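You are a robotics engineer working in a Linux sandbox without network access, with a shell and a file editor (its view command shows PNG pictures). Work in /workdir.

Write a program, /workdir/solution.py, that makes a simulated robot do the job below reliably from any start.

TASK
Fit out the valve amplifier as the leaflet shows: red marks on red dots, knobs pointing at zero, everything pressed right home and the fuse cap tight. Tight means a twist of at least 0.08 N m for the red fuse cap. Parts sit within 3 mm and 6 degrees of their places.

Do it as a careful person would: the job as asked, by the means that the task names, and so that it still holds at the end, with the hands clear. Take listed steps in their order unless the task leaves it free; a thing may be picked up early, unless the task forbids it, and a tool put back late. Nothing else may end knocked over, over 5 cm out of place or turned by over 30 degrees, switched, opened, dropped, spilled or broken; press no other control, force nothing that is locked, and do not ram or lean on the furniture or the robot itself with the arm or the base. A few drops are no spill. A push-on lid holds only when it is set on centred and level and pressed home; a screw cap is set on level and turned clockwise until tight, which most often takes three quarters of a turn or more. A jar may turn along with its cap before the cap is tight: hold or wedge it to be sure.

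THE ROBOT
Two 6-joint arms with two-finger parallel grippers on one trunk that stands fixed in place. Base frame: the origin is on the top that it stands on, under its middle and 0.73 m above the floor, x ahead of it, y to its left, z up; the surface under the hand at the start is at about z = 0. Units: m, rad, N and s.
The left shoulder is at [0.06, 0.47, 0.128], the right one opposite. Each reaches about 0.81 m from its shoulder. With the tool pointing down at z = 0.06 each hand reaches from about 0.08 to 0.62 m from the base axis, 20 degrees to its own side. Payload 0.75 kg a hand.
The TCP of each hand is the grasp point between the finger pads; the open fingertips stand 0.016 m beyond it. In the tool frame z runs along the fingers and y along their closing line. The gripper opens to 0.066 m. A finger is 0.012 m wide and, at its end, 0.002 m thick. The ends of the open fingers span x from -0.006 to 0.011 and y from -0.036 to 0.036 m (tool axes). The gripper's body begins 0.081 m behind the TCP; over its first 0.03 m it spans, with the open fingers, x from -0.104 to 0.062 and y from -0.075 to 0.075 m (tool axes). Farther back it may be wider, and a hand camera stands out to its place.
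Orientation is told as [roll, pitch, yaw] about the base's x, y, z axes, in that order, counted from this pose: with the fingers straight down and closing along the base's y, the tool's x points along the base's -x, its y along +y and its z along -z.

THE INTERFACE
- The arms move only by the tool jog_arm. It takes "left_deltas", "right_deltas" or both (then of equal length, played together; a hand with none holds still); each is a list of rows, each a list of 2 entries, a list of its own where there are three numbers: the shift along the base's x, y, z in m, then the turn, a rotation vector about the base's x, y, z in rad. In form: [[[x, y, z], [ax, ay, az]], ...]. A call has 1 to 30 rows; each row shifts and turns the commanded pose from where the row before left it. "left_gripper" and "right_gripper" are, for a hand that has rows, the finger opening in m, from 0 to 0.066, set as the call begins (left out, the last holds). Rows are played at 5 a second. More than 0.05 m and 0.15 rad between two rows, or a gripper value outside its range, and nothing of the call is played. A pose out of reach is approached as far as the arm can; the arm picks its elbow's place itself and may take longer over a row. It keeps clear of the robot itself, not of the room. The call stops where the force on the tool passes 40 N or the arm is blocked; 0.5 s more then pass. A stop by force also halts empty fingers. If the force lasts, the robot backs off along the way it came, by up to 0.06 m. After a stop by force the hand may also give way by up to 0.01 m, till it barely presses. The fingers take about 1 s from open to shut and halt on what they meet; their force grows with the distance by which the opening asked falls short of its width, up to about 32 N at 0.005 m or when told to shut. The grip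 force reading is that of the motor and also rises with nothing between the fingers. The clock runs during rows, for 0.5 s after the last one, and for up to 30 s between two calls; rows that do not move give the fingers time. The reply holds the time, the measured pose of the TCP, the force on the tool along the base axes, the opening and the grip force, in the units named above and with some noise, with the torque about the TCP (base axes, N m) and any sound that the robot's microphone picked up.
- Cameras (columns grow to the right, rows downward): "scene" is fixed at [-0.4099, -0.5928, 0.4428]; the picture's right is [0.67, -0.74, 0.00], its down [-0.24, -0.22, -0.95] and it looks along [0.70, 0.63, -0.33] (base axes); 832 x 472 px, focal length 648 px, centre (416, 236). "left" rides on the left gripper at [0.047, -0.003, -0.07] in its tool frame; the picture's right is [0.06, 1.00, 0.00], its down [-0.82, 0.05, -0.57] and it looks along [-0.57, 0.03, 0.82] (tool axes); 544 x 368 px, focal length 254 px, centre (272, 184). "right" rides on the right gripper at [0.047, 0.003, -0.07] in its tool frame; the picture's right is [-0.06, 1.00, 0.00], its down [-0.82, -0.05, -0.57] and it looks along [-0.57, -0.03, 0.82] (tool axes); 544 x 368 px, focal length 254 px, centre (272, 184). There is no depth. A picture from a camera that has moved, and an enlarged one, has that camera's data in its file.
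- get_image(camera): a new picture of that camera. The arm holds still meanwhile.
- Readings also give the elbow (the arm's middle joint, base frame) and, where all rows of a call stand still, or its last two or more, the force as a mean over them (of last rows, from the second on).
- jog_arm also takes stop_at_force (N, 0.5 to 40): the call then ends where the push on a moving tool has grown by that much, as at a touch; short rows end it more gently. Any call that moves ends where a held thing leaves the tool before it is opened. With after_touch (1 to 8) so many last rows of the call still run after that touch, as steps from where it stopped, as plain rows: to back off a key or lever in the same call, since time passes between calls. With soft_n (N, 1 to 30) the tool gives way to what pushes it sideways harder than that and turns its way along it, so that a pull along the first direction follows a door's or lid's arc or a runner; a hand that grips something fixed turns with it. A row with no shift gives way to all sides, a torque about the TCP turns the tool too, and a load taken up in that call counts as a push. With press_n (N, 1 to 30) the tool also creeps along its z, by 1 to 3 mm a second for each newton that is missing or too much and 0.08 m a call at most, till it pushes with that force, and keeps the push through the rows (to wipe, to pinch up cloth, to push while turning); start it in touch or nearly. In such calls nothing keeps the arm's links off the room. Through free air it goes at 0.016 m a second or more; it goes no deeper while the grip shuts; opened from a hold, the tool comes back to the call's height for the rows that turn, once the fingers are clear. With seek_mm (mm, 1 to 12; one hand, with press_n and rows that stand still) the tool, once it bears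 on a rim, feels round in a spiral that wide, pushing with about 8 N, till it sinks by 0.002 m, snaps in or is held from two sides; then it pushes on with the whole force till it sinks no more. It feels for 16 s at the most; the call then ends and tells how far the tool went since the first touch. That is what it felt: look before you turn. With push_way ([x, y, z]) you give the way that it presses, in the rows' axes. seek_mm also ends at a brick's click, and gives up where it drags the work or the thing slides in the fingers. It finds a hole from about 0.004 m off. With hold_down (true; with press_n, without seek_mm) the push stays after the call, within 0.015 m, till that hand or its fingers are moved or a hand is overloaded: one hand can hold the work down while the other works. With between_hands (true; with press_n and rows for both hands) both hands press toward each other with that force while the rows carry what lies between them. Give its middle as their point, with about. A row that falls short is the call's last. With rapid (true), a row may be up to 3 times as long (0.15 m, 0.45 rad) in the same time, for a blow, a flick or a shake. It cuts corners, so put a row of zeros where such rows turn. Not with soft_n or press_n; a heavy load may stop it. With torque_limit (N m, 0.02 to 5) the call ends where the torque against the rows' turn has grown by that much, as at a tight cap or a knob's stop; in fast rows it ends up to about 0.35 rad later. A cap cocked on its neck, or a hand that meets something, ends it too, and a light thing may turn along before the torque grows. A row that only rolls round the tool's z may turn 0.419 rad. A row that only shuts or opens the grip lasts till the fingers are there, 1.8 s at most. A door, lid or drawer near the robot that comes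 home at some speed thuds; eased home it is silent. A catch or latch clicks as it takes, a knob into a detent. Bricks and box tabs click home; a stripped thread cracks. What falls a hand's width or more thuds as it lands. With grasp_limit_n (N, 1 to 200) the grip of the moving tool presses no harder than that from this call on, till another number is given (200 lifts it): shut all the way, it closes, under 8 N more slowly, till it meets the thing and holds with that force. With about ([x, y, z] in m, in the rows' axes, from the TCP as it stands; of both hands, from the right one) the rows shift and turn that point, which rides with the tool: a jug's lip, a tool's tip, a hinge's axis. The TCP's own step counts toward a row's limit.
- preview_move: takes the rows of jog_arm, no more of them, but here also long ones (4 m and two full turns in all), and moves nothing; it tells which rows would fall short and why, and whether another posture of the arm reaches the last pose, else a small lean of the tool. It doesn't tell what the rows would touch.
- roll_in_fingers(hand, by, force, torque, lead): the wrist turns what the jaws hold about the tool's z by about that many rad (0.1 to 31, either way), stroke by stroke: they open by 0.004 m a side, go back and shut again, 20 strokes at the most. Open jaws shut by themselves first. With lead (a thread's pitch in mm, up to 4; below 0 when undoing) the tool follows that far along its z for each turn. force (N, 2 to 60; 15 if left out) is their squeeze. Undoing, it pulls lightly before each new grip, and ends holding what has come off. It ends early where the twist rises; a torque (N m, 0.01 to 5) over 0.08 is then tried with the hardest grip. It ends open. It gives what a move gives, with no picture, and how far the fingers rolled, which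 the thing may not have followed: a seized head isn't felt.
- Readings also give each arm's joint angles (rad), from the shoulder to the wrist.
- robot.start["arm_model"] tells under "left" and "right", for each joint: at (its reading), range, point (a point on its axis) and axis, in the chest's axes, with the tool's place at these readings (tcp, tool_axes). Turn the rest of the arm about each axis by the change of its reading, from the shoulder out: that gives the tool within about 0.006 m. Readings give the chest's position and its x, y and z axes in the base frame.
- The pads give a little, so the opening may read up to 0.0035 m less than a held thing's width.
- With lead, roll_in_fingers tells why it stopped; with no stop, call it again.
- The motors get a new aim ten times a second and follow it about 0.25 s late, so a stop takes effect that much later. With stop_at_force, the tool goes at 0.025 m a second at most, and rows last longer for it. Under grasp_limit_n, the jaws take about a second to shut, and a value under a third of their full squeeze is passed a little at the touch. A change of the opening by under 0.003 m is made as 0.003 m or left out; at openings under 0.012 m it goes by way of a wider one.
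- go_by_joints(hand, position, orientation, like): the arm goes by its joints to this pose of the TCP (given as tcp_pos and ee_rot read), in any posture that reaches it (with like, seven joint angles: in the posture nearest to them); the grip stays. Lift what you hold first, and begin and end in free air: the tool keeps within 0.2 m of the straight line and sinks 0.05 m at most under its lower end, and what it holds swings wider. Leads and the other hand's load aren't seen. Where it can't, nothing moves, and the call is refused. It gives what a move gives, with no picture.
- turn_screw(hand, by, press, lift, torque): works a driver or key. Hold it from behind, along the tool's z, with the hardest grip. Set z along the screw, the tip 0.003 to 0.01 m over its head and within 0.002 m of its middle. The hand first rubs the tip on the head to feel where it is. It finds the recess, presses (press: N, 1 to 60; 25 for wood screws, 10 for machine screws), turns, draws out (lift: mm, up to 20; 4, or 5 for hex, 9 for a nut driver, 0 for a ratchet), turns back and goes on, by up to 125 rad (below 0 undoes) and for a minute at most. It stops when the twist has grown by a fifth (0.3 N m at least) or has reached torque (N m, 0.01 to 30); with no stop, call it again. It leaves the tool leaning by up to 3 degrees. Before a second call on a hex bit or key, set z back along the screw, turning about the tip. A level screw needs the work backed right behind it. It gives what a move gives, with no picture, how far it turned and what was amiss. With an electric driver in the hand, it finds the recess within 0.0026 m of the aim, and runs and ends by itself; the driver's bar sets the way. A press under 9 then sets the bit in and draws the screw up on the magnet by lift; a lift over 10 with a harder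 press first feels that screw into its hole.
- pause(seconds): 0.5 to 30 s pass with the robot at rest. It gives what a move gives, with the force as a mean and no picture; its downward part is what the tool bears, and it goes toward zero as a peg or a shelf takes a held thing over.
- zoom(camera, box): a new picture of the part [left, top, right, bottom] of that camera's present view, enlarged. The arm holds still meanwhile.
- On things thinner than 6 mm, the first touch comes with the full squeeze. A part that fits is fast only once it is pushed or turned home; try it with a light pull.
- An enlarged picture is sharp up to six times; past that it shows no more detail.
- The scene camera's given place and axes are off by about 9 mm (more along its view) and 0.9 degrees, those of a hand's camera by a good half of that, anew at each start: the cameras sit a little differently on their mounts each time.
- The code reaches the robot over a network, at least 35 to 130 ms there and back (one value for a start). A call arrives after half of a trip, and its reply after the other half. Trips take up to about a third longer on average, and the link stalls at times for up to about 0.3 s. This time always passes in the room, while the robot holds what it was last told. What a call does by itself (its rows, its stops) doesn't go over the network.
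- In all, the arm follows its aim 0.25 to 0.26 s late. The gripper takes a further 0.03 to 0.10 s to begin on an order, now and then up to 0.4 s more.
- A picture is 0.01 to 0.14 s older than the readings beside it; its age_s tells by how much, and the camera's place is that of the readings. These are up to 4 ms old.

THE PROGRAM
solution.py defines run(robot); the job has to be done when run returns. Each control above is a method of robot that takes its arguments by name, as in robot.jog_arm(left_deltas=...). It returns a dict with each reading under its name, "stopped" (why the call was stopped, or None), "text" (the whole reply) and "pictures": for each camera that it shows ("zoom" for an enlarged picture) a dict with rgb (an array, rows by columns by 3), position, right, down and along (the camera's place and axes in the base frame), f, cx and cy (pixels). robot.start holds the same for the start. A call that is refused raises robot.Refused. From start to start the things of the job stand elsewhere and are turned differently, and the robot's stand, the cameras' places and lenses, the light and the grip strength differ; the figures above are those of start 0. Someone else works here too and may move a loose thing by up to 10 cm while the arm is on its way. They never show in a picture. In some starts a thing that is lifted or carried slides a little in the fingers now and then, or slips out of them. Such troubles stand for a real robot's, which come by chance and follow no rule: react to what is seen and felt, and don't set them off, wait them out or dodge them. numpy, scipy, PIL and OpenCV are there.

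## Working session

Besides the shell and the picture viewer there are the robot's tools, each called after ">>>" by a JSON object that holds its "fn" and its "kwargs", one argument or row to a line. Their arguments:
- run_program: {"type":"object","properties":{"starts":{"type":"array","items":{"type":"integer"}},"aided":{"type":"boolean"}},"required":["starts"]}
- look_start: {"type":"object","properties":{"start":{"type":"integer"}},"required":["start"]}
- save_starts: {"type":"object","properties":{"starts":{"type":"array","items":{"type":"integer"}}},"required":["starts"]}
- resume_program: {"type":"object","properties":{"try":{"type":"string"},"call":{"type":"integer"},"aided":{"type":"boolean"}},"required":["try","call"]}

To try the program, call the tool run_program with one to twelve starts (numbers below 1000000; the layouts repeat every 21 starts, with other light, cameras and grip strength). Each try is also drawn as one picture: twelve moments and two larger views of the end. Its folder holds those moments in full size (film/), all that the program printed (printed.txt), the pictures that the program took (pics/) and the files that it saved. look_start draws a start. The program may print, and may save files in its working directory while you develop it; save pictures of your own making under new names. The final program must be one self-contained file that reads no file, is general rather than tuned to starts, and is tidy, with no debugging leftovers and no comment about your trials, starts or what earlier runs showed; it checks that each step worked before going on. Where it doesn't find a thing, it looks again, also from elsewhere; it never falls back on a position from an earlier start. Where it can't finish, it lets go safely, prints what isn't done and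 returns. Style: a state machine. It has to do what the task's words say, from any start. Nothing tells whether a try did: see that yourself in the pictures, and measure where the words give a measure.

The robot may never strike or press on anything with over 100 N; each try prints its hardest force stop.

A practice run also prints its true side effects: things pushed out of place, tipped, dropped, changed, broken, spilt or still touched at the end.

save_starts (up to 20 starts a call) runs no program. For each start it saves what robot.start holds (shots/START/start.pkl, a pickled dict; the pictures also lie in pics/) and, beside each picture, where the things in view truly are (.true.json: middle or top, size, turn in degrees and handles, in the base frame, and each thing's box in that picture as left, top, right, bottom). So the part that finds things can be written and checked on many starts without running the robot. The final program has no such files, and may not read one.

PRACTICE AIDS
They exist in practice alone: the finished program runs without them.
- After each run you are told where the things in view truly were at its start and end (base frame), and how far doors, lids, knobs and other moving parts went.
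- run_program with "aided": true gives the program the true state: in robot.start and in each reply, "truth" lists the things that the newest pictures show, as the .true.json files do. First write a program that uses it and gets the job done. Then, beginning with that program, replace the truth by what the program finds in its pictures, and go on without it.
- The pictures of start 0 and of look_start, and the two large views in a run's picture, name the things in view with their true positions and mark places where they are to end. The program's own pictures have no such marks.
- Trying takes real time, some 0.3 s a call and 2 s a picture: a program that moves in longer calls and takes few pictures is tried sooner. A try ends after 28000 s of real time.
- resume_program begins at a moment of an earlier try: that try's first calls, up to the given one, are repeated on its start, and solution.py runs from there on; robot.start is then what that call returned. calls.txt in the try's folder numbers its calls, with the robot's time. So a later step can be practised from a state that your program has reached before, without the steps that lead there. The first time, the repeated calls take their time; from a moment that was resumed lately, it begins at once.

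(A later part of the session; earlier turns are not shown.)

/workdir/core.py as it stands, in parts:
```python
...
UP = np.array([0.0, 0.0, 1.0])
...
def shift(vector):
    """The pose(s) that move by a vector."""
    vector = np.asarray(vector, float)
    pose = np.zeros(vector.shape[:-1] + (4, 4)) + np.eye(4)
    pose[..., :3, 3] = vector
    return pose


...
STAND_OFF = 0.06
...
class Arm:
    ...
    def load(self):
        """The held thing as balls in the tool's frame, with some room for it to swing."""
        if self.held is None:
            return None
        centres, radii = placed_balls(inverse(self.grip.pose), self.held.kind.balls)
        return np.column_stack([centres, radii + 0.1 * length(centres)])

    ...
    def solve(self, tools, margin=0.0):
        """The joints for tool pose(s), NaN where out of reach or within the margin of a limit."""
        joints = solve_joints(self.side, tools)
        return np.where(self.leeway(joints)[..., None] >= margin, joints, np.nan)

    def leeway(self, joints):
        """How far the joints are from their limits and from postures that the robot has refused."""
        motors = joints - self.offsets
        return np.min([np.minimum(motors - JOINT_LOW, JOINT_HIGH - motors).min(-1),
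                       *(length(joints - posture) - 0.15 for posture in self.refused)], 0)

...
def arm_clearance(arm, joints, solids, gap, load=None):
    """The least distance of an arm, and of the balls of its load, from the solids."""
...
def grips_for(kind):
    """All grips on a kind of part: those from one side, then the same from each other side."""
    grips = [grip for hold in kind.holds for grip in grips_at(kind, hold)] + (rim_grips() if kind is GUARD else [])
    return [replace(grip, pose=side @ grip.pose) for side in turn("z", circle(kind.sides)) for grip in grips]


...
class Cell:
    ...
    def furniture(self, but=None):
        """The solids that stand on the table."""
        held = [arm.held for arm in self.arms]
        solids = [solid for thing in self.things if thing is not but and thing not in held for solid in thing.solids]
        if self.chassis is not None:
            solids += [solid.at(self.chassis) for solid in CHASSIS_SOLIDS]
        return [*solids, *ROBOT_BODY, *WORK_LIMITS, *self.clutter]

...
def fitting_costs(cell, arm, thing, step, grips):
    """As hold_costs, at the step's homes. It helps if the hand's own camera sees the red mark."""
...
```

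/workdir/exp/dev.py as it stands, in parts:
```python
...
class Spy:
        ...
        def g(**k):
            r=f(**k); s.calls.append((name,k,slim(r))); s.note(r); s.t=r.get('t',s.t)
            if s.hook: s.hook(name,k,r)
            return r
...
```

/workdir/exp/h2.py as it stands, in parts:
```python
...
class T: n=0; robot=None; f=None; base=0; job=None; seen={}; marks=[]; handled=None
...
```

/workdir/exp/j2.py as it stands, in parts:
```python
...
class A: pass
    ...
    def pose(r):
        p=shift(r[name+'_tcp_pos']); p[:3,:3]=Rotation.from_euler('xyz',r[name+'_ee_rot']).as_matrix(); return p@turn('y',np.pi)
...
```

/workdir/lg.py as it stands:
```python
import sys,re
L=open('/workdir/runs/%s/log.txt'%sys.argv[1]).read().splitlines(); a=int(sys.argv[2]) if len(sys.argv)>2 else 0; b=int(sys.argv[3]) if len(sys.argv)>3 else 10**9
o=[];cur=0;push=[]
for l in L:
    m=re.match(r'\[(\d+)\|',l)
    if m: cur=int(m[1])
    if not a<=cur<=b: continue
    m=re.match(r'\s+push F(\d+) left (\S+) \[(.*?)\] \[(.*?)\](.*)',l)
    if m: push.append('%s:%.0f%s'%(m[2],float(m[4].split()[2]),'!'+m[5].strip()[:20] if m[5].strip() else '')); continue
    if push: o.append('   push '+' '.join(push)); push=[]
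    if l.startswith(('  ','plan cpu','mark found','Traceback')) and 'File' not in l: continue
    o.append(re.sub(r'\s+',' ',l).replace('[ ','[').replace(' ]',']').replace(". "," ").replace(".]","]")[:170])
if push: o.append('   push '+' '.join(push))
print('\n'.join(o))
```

View /workdir/v/a.png

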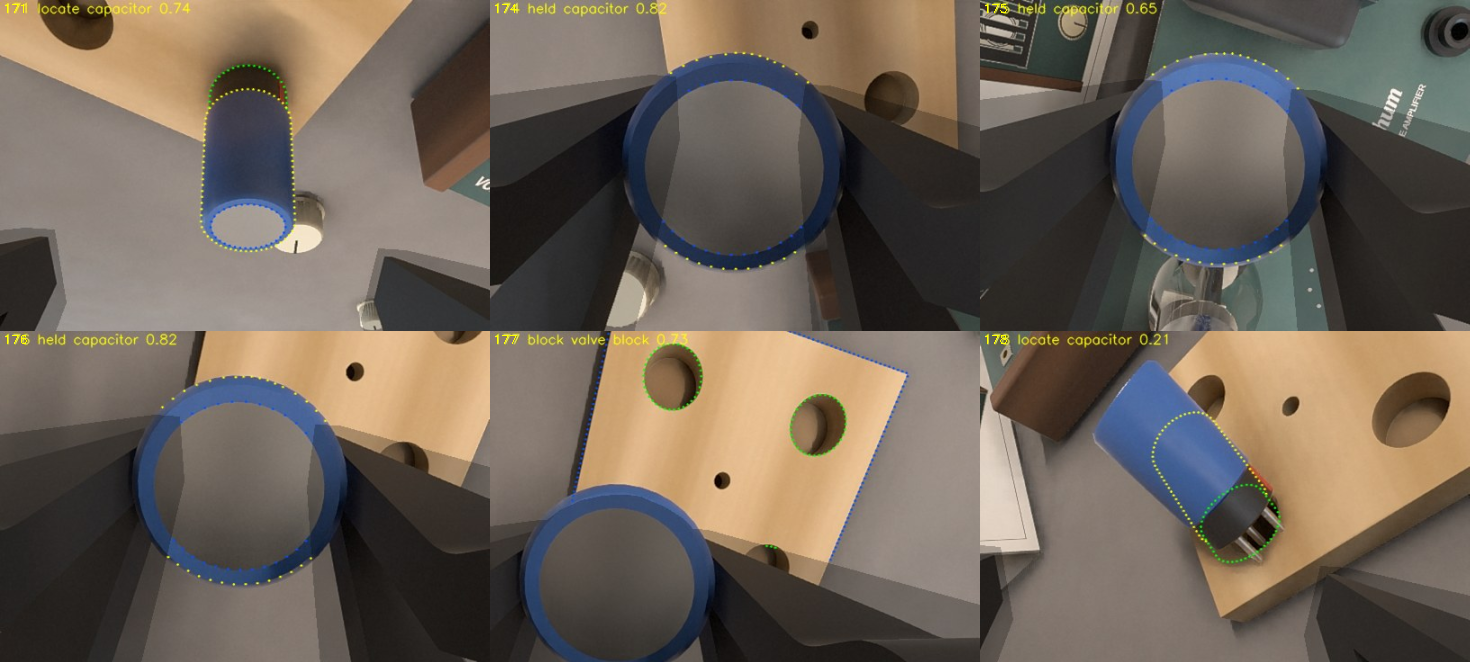

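```bash
cd /workdir/exp && cat > fm.py <<'EOF'
import sys; sys.path[:0]=['/workdir','/workdir/exp']
import h2, pickle
from core import *
import core; core.trace=lambda *a,**k:None
run,call=sys.argv[1],int(sys.argv[2])
j=pickle.load(open('/workdir/runs/%s/cp/%d.pkl'%(run,call),'rb')); c=j.cell; th=j.thing; st=j.steps[0]
G=grips_for(th.kind); n=len(G)//24
tilt=lambda g: round(np.degrees(np.arctan2(-(g.pose[:3,2]@[1,0,0]),-g.pose[2,2])),1)
keys=sorted({tilt(g) for g in G[:n]})
for arm in c.arms:
    co=fitting_costs(c,arm,th,st,G)[0].reshape(24,n)
    print(arm.name,'rows tilt; cols side')
    for k in keys:
        m=co[:,[i for i in range(n) if tilt(G[i])==k]].min(1)
        if np.isfinite(m).any(): print('%6.1f'%k,' '.join('%3.1f'%x if x<10 else ' . ' for x in m))
if c.holder:
    a=c.holder; T=c.chassis@st.home@a.grip.pose
    tools=np.array([T,shift(UP*0.046)@T,T@shift(-UP*STAND_OFF)])
    J=a.solve(tools,-1); print(J.round(2),a.leeway(J),arm_clearance(a,J,c.furniture(th),a.grip.gap)); z=a.grip.pose[:3,2]; print('az',np.degrees(np.arctan2(-z[1],-z[0])),'tilt',np.degrees(np.arccos(-z[2])))
EOF
python3 fm.py 033_start90 427; sed -n 1,59p ../src/20_kinematics.py | head -24; grep -n "CHASSIS_SOLIDS" -A8 ../src/52_chassis.py | head -14
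```

```text
# ------------------------------------------------------------------------------------------------
# Kinematics of one arm. The six joints: waist, shoulder, elbow, forearm roll, wrist, tool roll.
# ------------------------------------------------------------------------------------------------

SIDES = {"left": 1, "right": -1}
SHOULDER = np.array([0.06, 0.47, 0.128])
UPPER_ARM = np.array([0.0596, 0.0, 0.3])
FOREARM = 0.3
HAND = 0.1998
# The ranges that are used: short of the stops, of the robot's body and of the singular postures.
JOINT_LOW = np.array([-1.33, -1.2, 0.5, -3.02, 0.15, -3.02])
JOINT_HIGH = np.array([1.33, 1.2, 2.9, 3.02, 2.16, 3.02])


def shoulder_of(side):
    return SHOULDER * [1, side, 1]


def link_poses(side, joints):
    """The frames after each of the six joints, and the tool's."""
    joints = np.moveaxis(np.asarray(joints, float), -1, 0)
    waist = shift(shoulder_of(side)) @ turn("z", joints[0])
    upper_arm = waist @ turn("y", joints[1])
    elbow = upper_arm @ shift(UPPER_ARM) @ turn("y", joints[2])
15:CHASSIS_SOLIDS = [box([-0.152, -0.077, 0], [0.152, 0.077, PLATE + MM]), box([0.08, 0.0, 0], [0.14, 0.07, 0.096])]
16-# How far the chassis may seem off the table, and tilted, before and after the arms are calibrated.
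17-UNCALIBRATED, CALIBRATED = (0.03, 0.08), (1.5 * MM, 0.005)
18-
19-# Round marks on the plate: radius, half width of the patch in quarter radii, weights of R, G and B.
20-SPOT_KINDS = {"hole": (1.9 * MM, 7, (-1, 0, 0)), "red": (2.6 * MM, 6, (1, -1, 0)),
21-              "jack": (2.2 * MM, 5, (-1, 0, 0)), "dot": (0.9 * MM, 8, (1, 0, 0)),
22-              "socket": (17 * MM, 6, (1, 0, 0))}
23-SPOTS = ([("hole", (*(socket + pin), SOCKET_TOP)) for socket in VALVE_SOCKETS for pin in VALVE_PINS]Traceback (most recent call last):
  File "/workdir/exp/fm.py", line 19, in <module>
    J=a.solve(tools,-1); print(J.round(2),a.leeway(J),arm_clearance(a,J,c.furniture(th),a.grip.gap)); z=a.grip.pose[:3,2]; print('az',np.degrees(np.arctan2(-z[1],-z[0])),'tilt',np.degrees(np.arccos(-z[2])))
                         ~~~~~^^^^^^^^^^^^^^^^^^^^^^^^^^^^^^^^^^^^^^^^^^^^^^^^^^^^^^^^^^^^^^^^^^^^^^
  File "/workdir/exp/h2.py", line 104, in <lambda>
    core.print=lambda *a: P(now(),'PRINT',*a) if a[0].startswith(('Not','All')) else None
                                                 ^^^^^^^^^^^^^^^
AttributeError: 'numpy.ndarray' object has no attribute 'startswith'
```

```bash
cd /workdir/exp && sed -i 's/^import core; core.trace=lambda \*a,\*\*k:None/import core,builtins; core.trace=lambda *a,**k:None; print=builtins.print/' fm.py && python3 fm.py 033_start90 427; python3 fm.py 033_start92 783
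```

```text
left rows tilt; cols side
  30.0  .   .   .   .   .   .   .   .   .   .   .   .   .  5.3  .   .   .   .   .   .   .   .   .   . 
right rows tilt; cols side
 -45.0  .   .   .   .   .   .   .   .   .   .   .   .  3.0  .   .   .   .   .   .   .   .   .   .   . 
 -37.5  .   .   .   .   .   .   .   .   .   .   .  2.9 2.4 3.0  .   .   .   .   .   .   .   .   .   . 
 -30.0  .   .   .   .   .   .   .   .   .   .   .  2.4 1.8 2.5  .   .   .   .   .   .   .   .   .   . 
 -22.5  .   .   .   .   .   .   .   .   .   .  2.1 1.9 1.5  .   .   .   .   .   .   .   .   .   .   . 
 -15.0  .   .   .   .   .   .   .   .   .   .  1.9 1.9 2.5  .   .   .   .   .   .   .   .   .   .   . 
  15.0 5.1  .   .   .   .   .   .   .   .   .   .   .   .   .   .   .   .   .   .   .   .   .  4.8 4.6
  22.5 4.0  .   .   .   .   .   .   .   .   .   .   .   .   .   .   .   .   .   .   .   .   .  5.1 4.7
  30.0 4.5 4.9  .   .   .   .   .   .   .   .   .   .   .   .   .   .   .   .   .   .   .   .  5.3 5.0
  37.5 5.0 5.5  .   .   .   .   .   .   .   .   .   .   .   .   .   .   .   .   .   .   .   .  5.5 5.3
  45.0 5.7 5.9  .   .   .   .   .   .   .   .   .   .   .   .   .   .   .   .   .   .   .   .  6.0 5.8
  52.5 6.0  .   .   .   .   .   .   .   .   .   .   .   .   .   .   .   .   .   .   .   .   .   .   . 
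[[ 0.62  0.61  1.28  0.81  0.96 -1.4 ]
 [ 0.62  0.56  1.2   0.76  1.05 -1.3 ]
 [ 0.55  0.49  1.34  0.79  1.05 -1.41]] [0.6  0.64 0.72] [0.   0.04 0.03]
az 0.2637552641264903 tilt 44.46686637504416
left rows tilt; cols side
  22.5  .   .   .   .   .   .   .   .   .   .   .   .  5.0 4.5  .   .   .   .   .   .   .   .   .   . 
  30.0  .   .   .   .   .   .   .   .   .   .   .   .   .  5.3  .   .   .   .   .   .   .   .   .   . 
right rows tilt; cols side
 -45.0  .   .   .   .   .   .   .   .   .   .   .   .  3.0  .   .   .   .   .   .   .   .   .   .   . 
 -37.5  .   .   .   .   .   .   .   .   .   .   .  2.9 2.4 3.0  .   .   .   .   .   .   .   .   .   . 
 -30.0  .   .   .   .   .   .   .   .   .   .   .  2.4 1.8 2.5  .   .   .   .   .   .   .   .   .   . 
 -22.5  .   .   .   .   .   .   .   .   .   .  2.1 1.9 1.5 2.0 2.3  .   .   .   .   .   .   .   .   . 
 -15.0  .   .   .   .   .   .   .   .   .   .  1.9 1.6 1.1 1.7 2.4  .   .   .   .   .   .   .   .   . 
  -7.5  .   .   .   .   .   .   .   .   .   .  2.2 1.7 1.2 2.1  .   .   .   .   .   .   .   .   .   . 
   7.5 2.8 3.6  .   .   .   .   .   .   .   .   .   .   .   .   .   .   .   .   .   .   .   .  4.5 3.4
  15.0 3.8 4.2 4.8  .   .   .   .   .   .   .   .   .   .   .   .   .   .   .   .   .   .   .  5.2 4.3
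  22.5 4.0 4.5 4.8  .   .   .   .   .   .   .   .   .   .   .   .   .   .   .   .   .   .   .  5.3 4.7
  30.0 4.5 4.9 5.1  .   .   .   .   .   .   .   .   .   .   .   .   .   .   .   .   .   .   .  5.4 5.0
  37.5 5.0 5.5 5.8  .   .   .   .   .   .   .   .   .   .   .   .   .   .   .   .   .   .   .  5.5 5.3
  45.0 5.7 5.9 6.3  .   .   .   .   .   .   .   .   .   .   .   .   .   .   .   .   .   .   .  6.0 5.8
  52.5 6.0  .   .   .   .   .   .   .   .   .   .   .   .   .   .   .   .   .   .   .   .   .   .   . 
[[-0.91  0.83  0.77 -0.12  1.25 -2.77]
 [-0.91  0.85  0.58 -0.12  1.42 -2.79]
 [-0.9   0.73  0.75 -0.12  1.36 -2.77]] [0.27 0.08 0.25] [0.01 0.02 0.02]
az -167.34987541403237 tilt 18.037657943422115
```

```bash
cd /workdir && for f in runs/0{27,28,29,30,32,33}_start*/log.txt; do awk -v f=$f '/== /{part=$4" "$5} / closed /{n++; g=$3} /grip (left|right)/{gr=$6" "$7" "$9} /!!.*left the tool/{if(n!=last){print f,$1,"lift",n,part,gr,g}; last=n}' $f; done | cut -c1-150; python3 - <<'EOF'
import pickle
s=pickle.load(open('/workdir/shots/0/start.pkl','rb'))
m=s['arm_model']['right']
print([(j['range']) for j in (m['joints'] if 'joints' in m else m.values()) if isinstance(j,dict) and 'range' in j] or m)
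EOF
grep -n "out of reach" -B4 runs/032_start78/log.txt | cut -c1-220 | head -12; sed -n 1,106p src/54_shapes.py | sed -n 52,106p
```

```text
runs/029_start49/log.txt [285|438] lift 4 large valve h54 w39 52 36.0
runs/029_start49/log.txt [497|738] lift 8 capacitor cpu h33 w34 45 32.6
runs/029_start49/log.txt [1062|1533] lift 15 guard cpu h125 w48 75 47.5
runs/030_start57/log.txt [862|1476] lift 14 capacitor cpu h33 w34 45 32.6
runs/030_start63/log.txt [130|221] lift 1 small valve h40 w28 60 27.4
runs/032_start74/log.txt [838|1396] lift 14 capacitor cpu h33 w34 60 32.2
runs/032_start78/log.txt [549|831] lift 11 capacitor cpu h46 w34 30 32.4
runs/032_start78/log.txt [745|1142] lift 15 capacitor cpu h33 w34 60 32.8
runs/033_start84/log.txt [331|518] lift 4 capacitor cpu h33 w34 45 32.7
runs/033_start90/log.txt [460|750] lift 8 capacitor cpu h46 w34 38 32.4
runs/033_start91/log.txt [414|630] lift 7 capacitor cpu h33 w34 45 32.4
runs/033_start95/log.txt [300|483] lift 4 large valve h54 w39 52 35.4
{'at': [1.0849, 0.56008, 0.0, 0.61296, 0.0007, 1.99212, 1.07722], 'range': [[-3.05433, 3.05433], [-1.81514, 1.22173], [0.0, 0.0], [0.03491, 3.10669], [-3.05433, 3.05433], [-1.8326, 2.19911], [-3.05433, 3.05433]], 'point': [[0.06, -0.47, -0.048], [0.06, -0.47, 0.0], [0.06, -0.47, 0.0], [0.158, -0.2845, 0.2226], [0.2441, -0.1214, 0.3001], [0.2871, -0.0399, 0.3388], [0.2859, -0.042, 0.2341]], 'axis': [[0.0, 0.0, 1.0], [-0.8843, 0.467, 0.0], [0.0, 0.0, 0.0], [-0.8843, 0.467, 0.0], [0.4305, 0.8152, 0.3874], [-0.8844, 0.4667, 0.0007], [-0.0116, -0.0205, -0.9997]], 'slides': [False, False, False, False, False, False, False], 'tcp': [0.2849, -0.044, 0.1391], 'tool_axes': [[-0.9999, -0.0071, 0.0109], [-0.0073, 0.9998, -0.0204], [-0.0108, -0.0205, -0.9997]]}
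829-[1485|2229] locate [289] guard 0.66 d [ 1.9  1.  -0.8 -0.3 -0.4 -0. ] 
830-[1485|2229] == TAKE guard cpu 270
831-[1485|2229] grip right cost 6.59 h125 w48 tilt 75 eye [ -7.  62. 199.]
832-[1488|2241] last look [290] guard 0.57 d [-0.7  1.8  0.6  0.2 -0.1 -0. ] 
833:[1491|2246] SETBACK TAKE Setback the right arm was held up: out of reach | take:2822 take:2245 line:433 follow:422 play:418
--
839-[1499|2257] locate [291] guard 0.68 d [ 0.6 -1.5  0.2 -0.   0.1 -0. ] 
840-[1499|2257] == TAKE guard cpu 281
841-[1499|2257] grip right cost 6.71 h125 w48 tilt 75 eye [ -7.  62. 199.]
842-[1502|2272] last look [292] guard 0.58 d [-0.2  1.1 -0.  -0.  -0.1  0. ] 
843:[1505|2276] SETBACK TAKE Setback the right arm was held up: out of reach | take:2822 take:2245 line:433 follow:422 play:418
--
        return self.body + self.marks

    @cached_property
    def corners(self):
        return np.vstack([piece.corners for piece in self.pieces])

    @cached_property
    def middle(self):
        return (self.corners.min(0) + self.corners.max(0)) / 2


def knob_shape(radius):
    return Shape([Piece(lathe([(0, radius + 1.7), (2.5, radius + 1.7)]), "cream"),
                  Piece(lathe([(2.5, radius), (17.8, radius), (19, radius - 1.2)]), "cream", 0.7),
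                  Piece(lathe([(19, radius - 1.2)]), "bright", make="flat")],
                 [Piece(brick((-0.8, 0.8), (-radius + 0.5, -1), (19, 19.15)), "dark", 3.0),
                  Piece(brick((-0.8, 0.8), (-radius - 0.3, -radius), (3, 18)), "dark", 2.0)])


def guard_shape():
    feet = [(-77, -28), (77, -28), (77, 28), (-77, 28)]
    return Shape([Piece(rod((*foot, 0), (*foot, 104.5), 3.5).corners, "dark") for foot in feet]
                 + [Piece(rod((*a, z), (*b, z), 1.8).corners, "dark", 0.5) for a, b in zip(feet, feet[1:] + feet[:1])
                    for z in (26, 52, 78)]
                 + [Piece(brick((-81, 81), (-31.5, 31.5), (104.5, 106.5)), "dark"),
                    Piece(brick((-24, 24), (-6, 6), (118, 132)), "wood", 3.0)]
                 + [Piece(brick((x - 3, x + 3), (-23, 23), (106.5,)), "bright", 0.5, make="flat")
                    for x in np.arange(-5.5, 6) * 11.85]
                 + pins(MM * np.array(feet), 11, 2.0))


VALVE_BASE = Piece(lathe([(0, 14.8), (0.5, 15.3), (20, 15.3)]), "dark", 1.5)
SMALL_VALVE_SHAPE = Shape([VALVE_BASE, glass([(20, 14), (24, 14.5), (62, 14.5), (69, 11), (73, 3)]), mica(30.8), mica(54)],
                          [red_rib(15.3, 1.7, 13.3), *pins(VALVE_PINS)])
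LARGE_VALVE_SHAPE = Shape([VALVE_BASE, glass([(20, 14.3), (47, 18.8), (55, 19.4), (64, 16.8), (72, 13)]),
                           glass([(72, 13), (81, 12.5), (88, 8), (90, 2)]), mica(31), mica(72)],
                          [red_rib(15.3, 1.7, 13.3), *pins(VALVE_PINS)])
CAPACITOR_SHAPE = Shape([Piece(lathe([(0, 14.7), (0.8, 15.5), (13.8, 15.5)]), "dark"),
                         Piece(lathe([(13.8, 16.4), (14.3, 16.9), (60.5, 16.9), (62, 15.5)]), "blue"),
                         Piece(lathe([(62, 13.5)]), "wood", make="flat")],
                        [red_rib(15.5, 1, 13), *pins(CAPACITOR_PINS)])
FUSE_SHAPE = Shape([Piece(lathe([(bottom, radius), (top, radius)], sides=16), "any")
                    for bottom, top, radius in ((0, 6, 3.15), (6, 26, 2.9), (26, 32, 3.15))]
                   + [Piece(lathe([(end, 2.7)], sides=16), "any", make="flat") for end in (0, 32)])
CAP_SHAPE = Shape([Piece(lathe([(0, 10.8), (20.5, 10.8), (22, 9.5)]), "red")])
LARGE_KNOB_SHAPE, SMALL_KNOB_SHAPE, GUARD_SHAPE = knob_shape(15.8), knob_shape(10.8), guard_shape()

BLOCK_TOP, FUSE_BLOCK_TOP = 21 * MM, 16 * MM
BLOCK_HOLES = MM * np.array([[x, y, 21] for x in (-33, 33) for y in (-33, 33)])
VALVE_BLOCK_SHAPE = Shape([Piece(brick((-62, 62), (-62, 62), (0, 21)), "wood")]
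                          + [Piece(lathe([(21, 12)], x, y), "dark", make="flat") for x, y, _ in BLOCK_HOLES / MM])
FUSE_BLOCK_SHAPE = Shape([Piece(brick((-20, 20), (-20, 20), (0, 16)), "wood"),
                          Piece(brick((-20, 20), (-20, 20), (16,)), "bright", make="flat")])
HOLDER_SHAPE = Shape([Piece(lathe([(0, 10), (5, 10)]), "dark"), Piece(lathe([(5, 6.5), (11, 6.5)]), "any")])
LEAFLET_SHAPE = Shape([Piece([[x, y, z] for x in (-210, 210) for y, z in ((-96, 2), (96, 265))], "bright", make="flat")])
```

```bash
cd /workdir && python3 lg.py 033_start91 470 760 | grep -v "last look\|closed\|above rest\|block \[\|== \|push\|valve block\|chassis" | cut -c1-150 | head -60; echo; python3 lg.py 033_start95 420 800 | grep -v "last look\|closed\|above rest\|block \[\|== \|push\|valve block\|chassis\|held\|swung" | cut -c1-150 | head -60
```

```text
[470|692] locate [97] capacitor 0.60 d [2.3 0.9 -0.7 -0.8 -0.9 0] 
[470|692] mark [98] capacitor 0.62 d [-0 -0 0 0 0.1 103.2] mark 0.57 26
[470|692] grip left cost 5.46 h33 w34 tilt 45 eye [82 -17 52]
[480|712] held [100] capacitor 0.53 d [-0.7 -1.1 -0.6 -0.9 -0.1 3.1] (slid 0.52 kept 0.53)
[480|712] place cost=inf index=4.574
[484|717] swung [101] capacitor 0.50 d [0.4 0.6 -0.5 -1.1 -3.9 -6.1] (stayed 0.50)
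[484|717] held [102] capacitor 0.48 d [0.6 0.5 -0.4 -1.1 -4.2 -6.4] (slid 0.48 kept 0.31)
[509|748] locate [104] capacitor 0.69 d [-0.6 -0.2 0.2 -0.6 -0.3 75.5] 
[509|748] mark [105] capacitor 0.71 d [0.2 0 0.2 -0.1 0 -145.2] mark 0.00 0
[512|753] mark [106] capacitor 0.60 d [-2.1 -0.6 -0.4 0.3 1.1 0.6] mark 0.00 0
[515|760] mark [107] capacitor 0.68 d [-0.4 -1.1 -0.4 -1 0.7 -0.7] mark 0.40 21
[515|760] grip left cost 2.73 h46 w34 tilt 15 eye [-62 -21 110]
[524|775] held [109] capacitor 0.63 d [0.4 -0.7 0.8 0.5 0.1 0.9] (slid 0.63 kept 0.63)
[524|775] place cost=2.358 index=4.343
[527|782] held [110] capacitor 0.65 d [0 -0.2 0.2 -0.1 -0.2 0] (slid 0.63 kept 0.65)
[532|790] glimpse shift=[0.1 -0.5 0.2]
[535|791] glimpse shift=[0.4 0.2 -0]
[535|791] measure [111, 112] capacitor 0.56 d [0.1 -0 0.5 0.2 -1 1.1] marks [4, 15] ERR [-1.8 -1.8 23.9 -0.1 -0.2 0.9] TRUE [-1 -1 40] yaw -1 tilt 0
[535|791] SETBACK CARRY Setback the left arm cannot reach that far | carry:2859 arrive:2549 line:433 reach:428
[542|803] place cost=inf index=inf
[548|819] held [113] capacitor 0.57 d [-0.2 0.3 -0.5 0 0.9 4.3] (slid 0.55 kept 0.57)
[567|841] locate [115] capacitor 0.71 d [1.2 -0.5 -0.7 -0.7 -1.3 -166.1] 
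[567|841] mark [116] capacitor 0.67 d [0.1 0.2 -0.1 -0 -0 -7.2] mark 0.48 20
[567|841] grip left cost 3.20 h46 w34 tilt 15 eye [-62 -21 110]
[576|854] held [118] capacitor 0.61 d [0.3 0.2 0.6 -0.2 -0.3 0.7] (slid 0.59 kept 0.61)
[576|854] place cost=inf index=4.497
[579|858] held [119] capacitor 0.67 d [0.2 0.5 -0.7 0.6 -0.1 1.8] (slid 0.66 kept 0.67)
[594|874] locate [121] capacitor 0.71 d [0.8 0.4 -0.4 0.9 0.7 135.2] 
[594|874] mark [122] capacitor 0.66 d [-0.1 -0.1 0.1 -0.1 0.1 2.2] mark 0.20 15
[594|874] grip left cost 2.61 h46 w34 tilt 15 eye [-62 -21 110]
[603|887] held [124] capacitor 0.64 d [0.1 -0.6 0.7 -0.2 -0.1 1.9] (slid 0.64 kept 0.64)
[603|887] place cost=inf index=4.463
[607|896] held [125] capacitor 0.65 d [-0.2 0.1 0.1 0.1 0.1 3.2] (slid 0.65 kept 0.65)
[621|914] SETBACK SET_DOWN Setback the capacitor has been set down again and again | set_down:2869
[628|923] locate [127] capacitor 0.69 d [0.8 0.5 -0.1 -0.3 -0.9 -60.2] 
[628|923] mark [128] capacitor 0.68 d [0 0.1 -0.1 0 -0.1 -7.1] mark 0.55 17
[628|923] grip left cost 2.65 h46 w34 tilt 15 eye [-62 -21 110]
[638|943] held [130] capacitor 0.61 d [-0.3 0.3 0.2 0.1 0.1 -2.9] (slid 0.61 kept 0.61)
[638|943] place cost=2.044 index=4.358
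[642|953] held [131] capacitor 0.62 d [0.2 -0.4 -1.3 -0.2 -0.6 0.2] (slid 0.62 kept 0.62)
[647|961] glimpse shift=[0.1 0.2 -0]
[650|963] glimpse shift=[0.4 -0.3 0.2]
[650|963] measure [132, 133] capacitor 0.55 d [0.1 0 0.4 0.3 -0.9 8.7] marks [0, 16] ERR [0.5 0.9 28.4 0.1 -0.9 8.8] TRUE [-0 1 45] yaw 6 tilt 1
[650|963] SETBACK CARRY Setback the left arm cannot reach that far | carry:2859 arrive:2549 line:433 reach:428
[657|975] place cost=inf index=inf
[662|986] held [134] capacitor 0.64 d [-6.8 -0.6 -4.2 -0.6 7.1 2.8] (slid 0.64 kept 0.14)
[662|986] SETBACK SET_DOWN Slid the capacitor has slid in the fingers | set_down:2865 set_down:2341 check_hold:2309
[662|986] place cost=1.807 index=inf
[667|1004] held [135] capacitor 0.61 d [-0 -0.3 0 -0.1 -0.1 -3.4] (slid 0.61 kept 0.61)
[671|1008] glimpse shift=[1 0.1 0]
[674|1010] glimpse shift=[-0.6 -0.3 0.1]
[674|1010] measure [136, 137] capacitor 0.59 d [0.2 -0.1 0.3 -0.1 -0.6 -3.3] marks [0, 22] ERR [0.4 0.4 23.3 -0.6 -0.2 -3.2] TRUE [-0 1 40] yaw -2 til
[682|1022] glimpse shift=[-0.1 -0.4 0.2]
[682|1022] measure [138, 139] capacitor 0.51 d [-0.1 -0.3 0.5 0.1 -0.4 -0.6] marks [0, 18] ERR [1.2 0.4 2.6 0.1 -0.6 -0.4] TRUE [1 0 19] yaw 1 tilt 1
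[689|1033] glimpse shift=[0.6 0 0]
[689|1033] measure [140, 141] capacitor 0.53 d [-0 -0 0 -0 0 -0.6] marks [0, 20] ERR [-0.3 -0.6 5.5 -0.2 -0.2 -0.7] TRUE [-0 0 22] yaw 2 tilt 0
[704|1047] !! snap
[710|1054] glimpse shift=[0.7 -0.4 0.3]
[710|1054] inspect [142] capacitor 0.62 d [0.2 0.1 0.2 0 -1.1 -2.3] marks [0, 18] ERR [-0 0 -0.9 -0.1 -1.2 -2.3] TRUE [-0 0 -0] yaw 0 tilt 0
[710|1054] DONE capacitor legs 6 snapped True presses 0 tries 0 TRUE [-0 0 -0] yaw 0 tilt 0

[426|649] locate [83] capacitor 0.74 d [-0.5 1 0.1 0.2 0.2 0] 
[426|649] mark [84] capacitor 0.71 d [0 0.2 -0 0.3 0 -32] mark 0.00 0
[429|652] mark [85] capacitor 0.59 d [0.2 -0.9 -0.4 -0.1 -1.3 -16.1] mark 0.00 0
[432|658] mark [86] capacitor 0.59 d [0.3 -0.3 0.2 0.6 0.2 85.2] mark 0.00 0
[435|659] mark [87] capacitor 0.60 d [-0.2 -0.3 0.2 -0.4 -0.3 86] mark 0.00 0
[435|659] grip left cost 15.07 h33 w34 tilt 60 eye [3 78 26]
[446|689] place cost=inf index=14.235
[472|724] locate [92] capacitor 0.81 d [-0.7 -0.3 -0.6 0.4 1.3 -45] 
[472|724] mark [93] capacitor 0.80 d [0.1 -0 -0.2 0 0.3 18.9] mark 0.00 2
[475|730] mark [94] capacitor 0.78 d [0.9 0.7 -1.4 0.6 -2.1 2.6] mark 0.00 0
[479|740] mark [95] capacitor 0.79 d [1 0.2 -0.6 -1.6 -0.7 30.1] mark 0.70 21
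[479|740] grip left cost 12.92 h33 w34 tilt 15 eye [-45 -40 83]
[490|774] place cost=inf index=13.043
[513|803] locate [100] capacitor 0.77 d [-0.3 0 -1.3 -0.7 1.2 -60] 
[513|803] mark [101] capacitor 0.79 d [0.1 -0 -0.2 -0 0.2 19.4] mark 0.00 0
[516|807] mark [102] capacitor 0.75 d [1.4 0.4 0.1 -0.4 -2.5 -7.7] mark 0.72 18
[516|807] grip right cost 11.90 h33 w34 tilt 45 eye [-83 -12 44]
[529|843] place cost=inf index=14.067
[555|875] locate [107] capacitor 0.77 d [1.1 -0 -1.4 1.3 0.1 -60.5] 
[555|875] mark [108] capacitor 0.79 d [-0.1 -0.2 -0.2 0.1 -0.1 -1.4] mark 0.00 0
[558|882] mark [109] capacitor 0.81 d [-0.6 -0.5 0.1 -1.7 1.9 0.7] mark 0.75 18
[558|882] grip right cost 11.39 h33 w34 tilt 45 eye [-87 -13 48]
[572|919] place cost=inf index=10.679
[598|960] locate [115] capacitor 0.66 d [1.8 0.5 0.2 0.7 0.1 105] 
[598|960] mark [116] capacitor 0.63 d [-0 -0.1 -0 -0.2 0.3 1.1] mark 0.74 26
[598|960] grip right cost 11.51 h33 w34 tilt 52 eye [-88 -14 37]
[607|986] place cost=inf index=10.882
[623|1008] SETBACK SET_DOWN Setback the capacitor has been set down again and again | set_down:2869
[637|1028] locate [121] capacitor 0.51 d [3.7 -4.8 0.4 0.3 -0.1 105] 
[637|1028] mark [122] capacitor 0.49 d [0.6 -0.3 0.1 -0.5 -0.1 -2.1] mark 0.61 26
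[637|1028] grip right cost 12.04 h46 w34 tilt 52 eye [-88 -14 50]
[648|1058] place cost=inf index=11.397
[666|1086] SETBACK SET_DOWN Setback the capacitor has been set down again and again | set_down:2869
[680|1101] locate [128] capacitor 0.61 d [3.9 -8.6 2.9 -1.4 1.7 105] 
[680|1101] mark [129] capacitor 0.55 d [-0 -0.6 0.1 0 -0.2 -96.5] mark 0.48 26
[680|1101] grip right cost 12.37 h46 w34 tilt 45 eye [-87 -13 61]
[691|1131] place cost=inf index=10.692
[706|1153] SETBACK SET_DOWN Setback the capacitor has been set down again and again | set_down:2869
[720|1167] locate [135] capacitor 0.60 d [0.7 0.7 -0.2 -1.5 1 105] 
[720|1167] mark [136] capacitor 0.59 d [0.3 -0.2 0.1 -0.2 -0.3 -1.1] mark 0.65 26
[720|1167] grip right cost 9.67 h46 w34 tilt 30 eye [8 -8 138]
[732|1204] place cost=5.46 index=12.483
[736|1212] SETBACK CARRY Slid the capacitor has slid in the fingers | carry:2859 arrive:2544 check_hold:2309
[736|1212] place cost=5.086 index=inf
[743|1218] glimpse shift=[-1.2 -1.3 -0.9]
[746|1221] glimpse shift=[0.3 -0 0.2]
[746|1221] measure [141, 142] capacitor 0.65 d [-4.9 -2.8 -0 -2.4 4.9 6.2] marks [0, 26] ERR [-5.3 -2.7 33.9 -2.5 5.3 6] TRUE [-2 -2 50] yaw 5 tilt 6
[754|1234] glimpse shift=[0.1 -0.1 0]
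[754|1234] measure [143, 144] capacitor 0.70 d [0.4 -0.7 -0.4 -0.6 -0.5 0.3] marks [0, 26] ERR [-0.7 -0.6 5.6 -0.5 -0.5 0.4] TRUE [-1 -1 22] yaw -1 ti
[767|1247] !! snap
[773|1253] inspect [145, 146] capacitor 0.64 d [0.2 -0.9 -0.9 0 0 1.6] marks [7, 23] ERR [0.3 -0.9 0.4 -0 0.1 1.6] TRUE [-0 -1 -0] yaw 0 tilt 0
[773|1253] DONE capacitor legs 8 snapped True presses 0 tries 0 TRUE [-0 -1 -0] yaw 0 tilt 0
[778|1260] locate [147] fuse 0.42 d [0.3 -0.4 1.1 0 -0 0] 
[778|1260] grip right cost 2.16 h27 w6 tilt 30 eye [-10 -83 69]
[789|1278] place cost=1.193 index=inf
[796|1288] holder [151] holder 0.22 d [0.2 -0.3 0 0 0 0] 
[796|1288] holder [152] holder 0.78 d [-0 0.4 -0.5 -0 -0 0] 
[796|1288] glimpse shift=False
[799|1290] holder [153] holder 0.70 d [0.3 0.3 -1.6 -0 0 0] 
[799|1290] holder [154] holder 0.78 d [0 0.5 -0.6 -0 -0 0] 
```

```bash
cd /workdir && sed -n 110,171p src/40_space.py; grep -n "def pointing" -A8 src/10_geometry.py; grep -n "def travel" -A4 src/*.py | head -8; grep -n "JOINT_LOW" src/*.py | cut -c1-120; cat exp/ps.py | head -70
```

```text
            box([0.02, -0.015, -0.09], [0.065, 0.015, -0.06]), cylinder(0.05, -0.24, -0.11),
            box([-0.025, -arm.gap / 2 - 0.032, -0.07], [0.027, arm.gap / 2 + 0.032, -0.02]),
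            box([-0.014, -arm.gap / 2 - 0.016, -0.02], [0.017, arm.gap / 2 + 0.016, 0.016])]
    return ([solid.at(frames[6]) for solid in hand]
            + [rod(place(frames[1]), place(frames[2]), 0.07), rod(place(frames[2]), place(frames[3]), 0.045)])


def sampled(path, step=0.03):
    legs = [np.linspace(a, b, int(np.abs(b - a).max() / step) + 2) for a, b in zip(path, path[1:])]
    return np.vstack(legs)


def travel(first, last):
    """A measure of the time between two postures."""
    return length((last - first) * [1.5, 1.5, 1.2, 0.7, 0.8, 0.6])


def drawn_in(joints, share):
    """The posture with the wrist drawn up and toward the shoulder, the hand leaning as before."""
    change = share * (np.array([-0.45, 1.5]) - joints[1:3])
    return joints + [0, change[0], change[1], 0, -change.sum() * np.cos(joints[3]), 0]


def explore(arm, start, goal, free, random):
    """A free joint path found by growing a tree from each end, or None."""
    trees = [[start]], [[goal]]
    for attempt in range(400):
        own, other = trees[attempt % 2], trees[1 - attempt % 2]
        scatter = random.normal(size=6) * [0.3, 0.2, 0.25, 0.6, 0.4, 0.8] * random.uniform(0.1, 1.2) ** 2
        aim = arm.within_range(drawn_in(own[random.integers(len(own))][-1], random.uniform(0, 0.8) ** 2) + scatter)
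        branch, meeting = (min(tree, key=lambda twig: travel(twig[-1], aim)) for tree in (own, other))
        if free([branch[-1], aim]):
            own.append([*branch, aim])
            if free([aim, meeting[-1]]):
                path = (own[-1] + meeting[::-1])[::-1 if attempt % 2 else 1]
                for index in range(len(path) - 2, 0, -1):
                    if free([path[index - 1], path[index + 1]]):
                        del path[index]
    return None


def routes(arm, goal, solids, gap, load, random):
    """Yields free joint paths from where the arm is to the goal, each with the pace that suits it."""
    start = arm.joints
    ends = arm_clearance(arm, np.array([start, goal]), solids, gap, load) - 1.5 * MM

    def free(path):
        joints = sampled(path)
        needed = np.minimum(ends[0] + 2 * margin * travel(start, joints), ends[1] + 2 * margin * travel(goal, joints))
        return all(np.all(arm_clearance(arm, joints[::step], solids, gap, load) >= np.minimum(needed[::step], margin))
                   for step in (6, 1))

    options = [[]] + [[drawn_in((start + goal) / 2, share)] for share in (0.3, 0.6, 1.0)]
    options += [[drawn_in(start, a), drawn_in(goal, b)] for a in (0.2, 0.5, 1.0) for b in (0.2, 0.5, 1.0)]
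    paths = sorted((np.array([start, *arm.within_range(np.reshape(option, (-1, 6))), goal]) for option in options),
                   key=lambda path: travel(path[:-1], path[1:]).sum())
    for margin, pace in ((0.02, 1.0), (0.009, 0.4)):
        yield from ((path[1:], pace) for path in itertools.islice(filter(free, paths), 2))
        path = explore(arm, start, goal, free, random)
        if path is not None:
            yield path[1:], 0.6 * pace
120:def pointing(azimuth, tilt, roll):
121-    """Tool orientation(s): the fingers lean from straight down toward the azimuth, then roll."""
122-    return turn("z", azimuth) @ turn("y", np.pi - np.asarray(tilt)) @ turn("z", roll)
src/40_space.py:122:def travel(first, last):
src/40_space.py-123-    """A measure of the time between two postures."""
src/40_space.py-124-    return length((last - first) * [1.5, 1.5, 1.2, 0.7, 0.8, 0.6])
src/40_space.py-125-
src/40_space.py-126-
src/20_kinematics.py:11:JOINT_LOW = np.array([-1.33, -1.2, 0.5, -3.02, 0.15, -3.02])
src/30_arm.py:112:        return np.min([np.minimum(motors - JOINT_LOW, JOINT_HIGH - motors).min(-1),
src/30_arm.py:116:        return np.clip(joints, JOINT_LOW + self.offsets + 0.1, JOINT_HIGH + self.offsets - 0.1)
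"""planner study: ps.py first last [seed]  - true places, random headings; moved=1 also shifts things by up to 10 cm"""
from lay import *
import core; core.trace=lambda *a,**k:None
from h2 import NAMES
core.trace=lambda *a,**k:None
def make_cell(n,rng,moved_=False):
    cell=Cell(FakeRobot(pickle.load(open('/workdir/shots/%d/start.pkl'%n,'rb')))); cell.clutter=[box([0.05,-0.56,0],[0.6,-0.40,0.03])][:0]
    tr={}
    for m in (n,n+21):
        if m<40:
            for k,L in truth(m).items():
                for t in L:
                    if not any(length(np.subtract(o['centre'],t['centre']))<0.02 for o in tr.get(k,[])): tr.setdefault(k,[]).append(t)
    c=tr['amplifier chassis'][0]; cell.set_chassis(on_table(*c['centre'][:2],c['yaw']*DEG))
    real=pickle.load(open('/workdir/exp/layouts.pkl','rb')).get(n) if not moved_ else None
    if real:
        cell.set_chassis(real['chassis']); cell.things=[Thing(KIND[k],p) for k,p,h in real['things']]
        have={t.kind for t in cell.things}; tr={k:L for k,L in tr.items() if k in NAMES and NAMES[k] not in have}
    items=[(NAMES[k],t) for k,L in tr.items() if k in NAMES for t in L]
    items.sort(key=lambda e:(bool(e[0].holds),e[1]['tilt']>45,e[0] is not GUARD))
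    for kind,t in items:
        lying=t['tilt']>45 and kind is not LEAFLET; st=kind.stances[int(lying)]
        for tries in range(300):
            xy=np.array(t['centre'][:2])
            if moved_ and kind.holds and st.floor<0 and tries<250: a=rng.uniform(0,6.28); xy=xy+rng.uniform(0.02,0.1)*np.array([np.cos(a),np.sin(a)])
            yaw=t['yaw']*DEG
            if lying and kind is not GUARD: yaw=rng.uniform(0,6.28)
            pose=on_table(*xy,yaw)@st.pose
            if lying and kind is not GUARD: pose=pose@turn('z',rng.uniform(0,6.28))
            th=Thing(kind,pose)
            if not kind.holds or st.floor>0 or (kind is GUARD and not moved_) or clearance(*placed_balls(pose[None],kind.balls),cell.furniture())[0]>0.004: break
        cell.things.append(th)
    return cell
def play(cell,steps=STEPS):
    out=[]; job=Job.__new__(Job); job.cell=cell; job.steps=list(steps); job.moved_early=set(); job.setbacks=0
    while job.steps:
        step=job.steps[0]; L=cell.loose(step.kind)
        if not L: out.append('?'); job.steps.pop(0); continue
        early=None; th=job.thing=early or min(L,key=lambda t:lean(t.pose)); s='EARLY %s:'%th.kind.name if early else ''
        for leg in range(5):
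            plan=Plan(cell,th,step)
            try: arm,grip=plan.choose_grip()
            except Setback as e: s+='NOGRIP(%s %s)'%(th.kind.name,(th.middle*1000).round()); break
            slant=np.degrees(np.arcsin(abs((th.pose@grip.pose)[2,1]))); s+=arm.name[0]+('/' if slant>12 else '')+('R' if grip.width<0.003 else '')
            c=hold_costs(cell,arm,th,th.pose[None],[grip],most_slant=35*DEG)[0,0]; s+='%.0f'%c if c>2.5 else ''
            arm.held,arm.grip=th,grip; home=plan.choose_home(arm)
            if home is not None:
                arm.held=None; s+='(%.0f|%.0f)'%(np.degrees(np.arccos(-grip.pose[2,2])),fitting_costs(cell,arm,th,step,[grip]).min())
                if th.kind is CAP: th.pose=cell.chassis@step.home; s+='S%s'%[len(longest_stroke(cell,a,th)) for a in cell.arms]
                break
            try: rest=plan.choose_rest(arm,False)
            except Setback as e: rest=None
            arm.held=None
            if rest is None: s+='NOREST'; break
            s+='' if upright(rest) else '_'; th.pose=rest
            if early: break
        else: s+='LOOP'
        out.append(s)
        if early: job.moved_early.add(th.kind); continue
        th.home=step.home; cell.set_chassis(cell.chassis); job.steps.pop(0)
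    return out
if __name__=='__main__':
    seed=int(sys.argv[3]) if len(sys.argv)>3 else 0
    for n in range(int(sys.argv[1]),int(sys.argv[2])):
        t=time.time(); cell=make_cell(n,np.random.default_rng(n+100*seed),seed>=10); print(n,' '.join(play(cell)),'%.0fs %dMB'%(time.time()-t,__import__('resource').getrusage(0).ru_maxrss/1024),flush=True)
```

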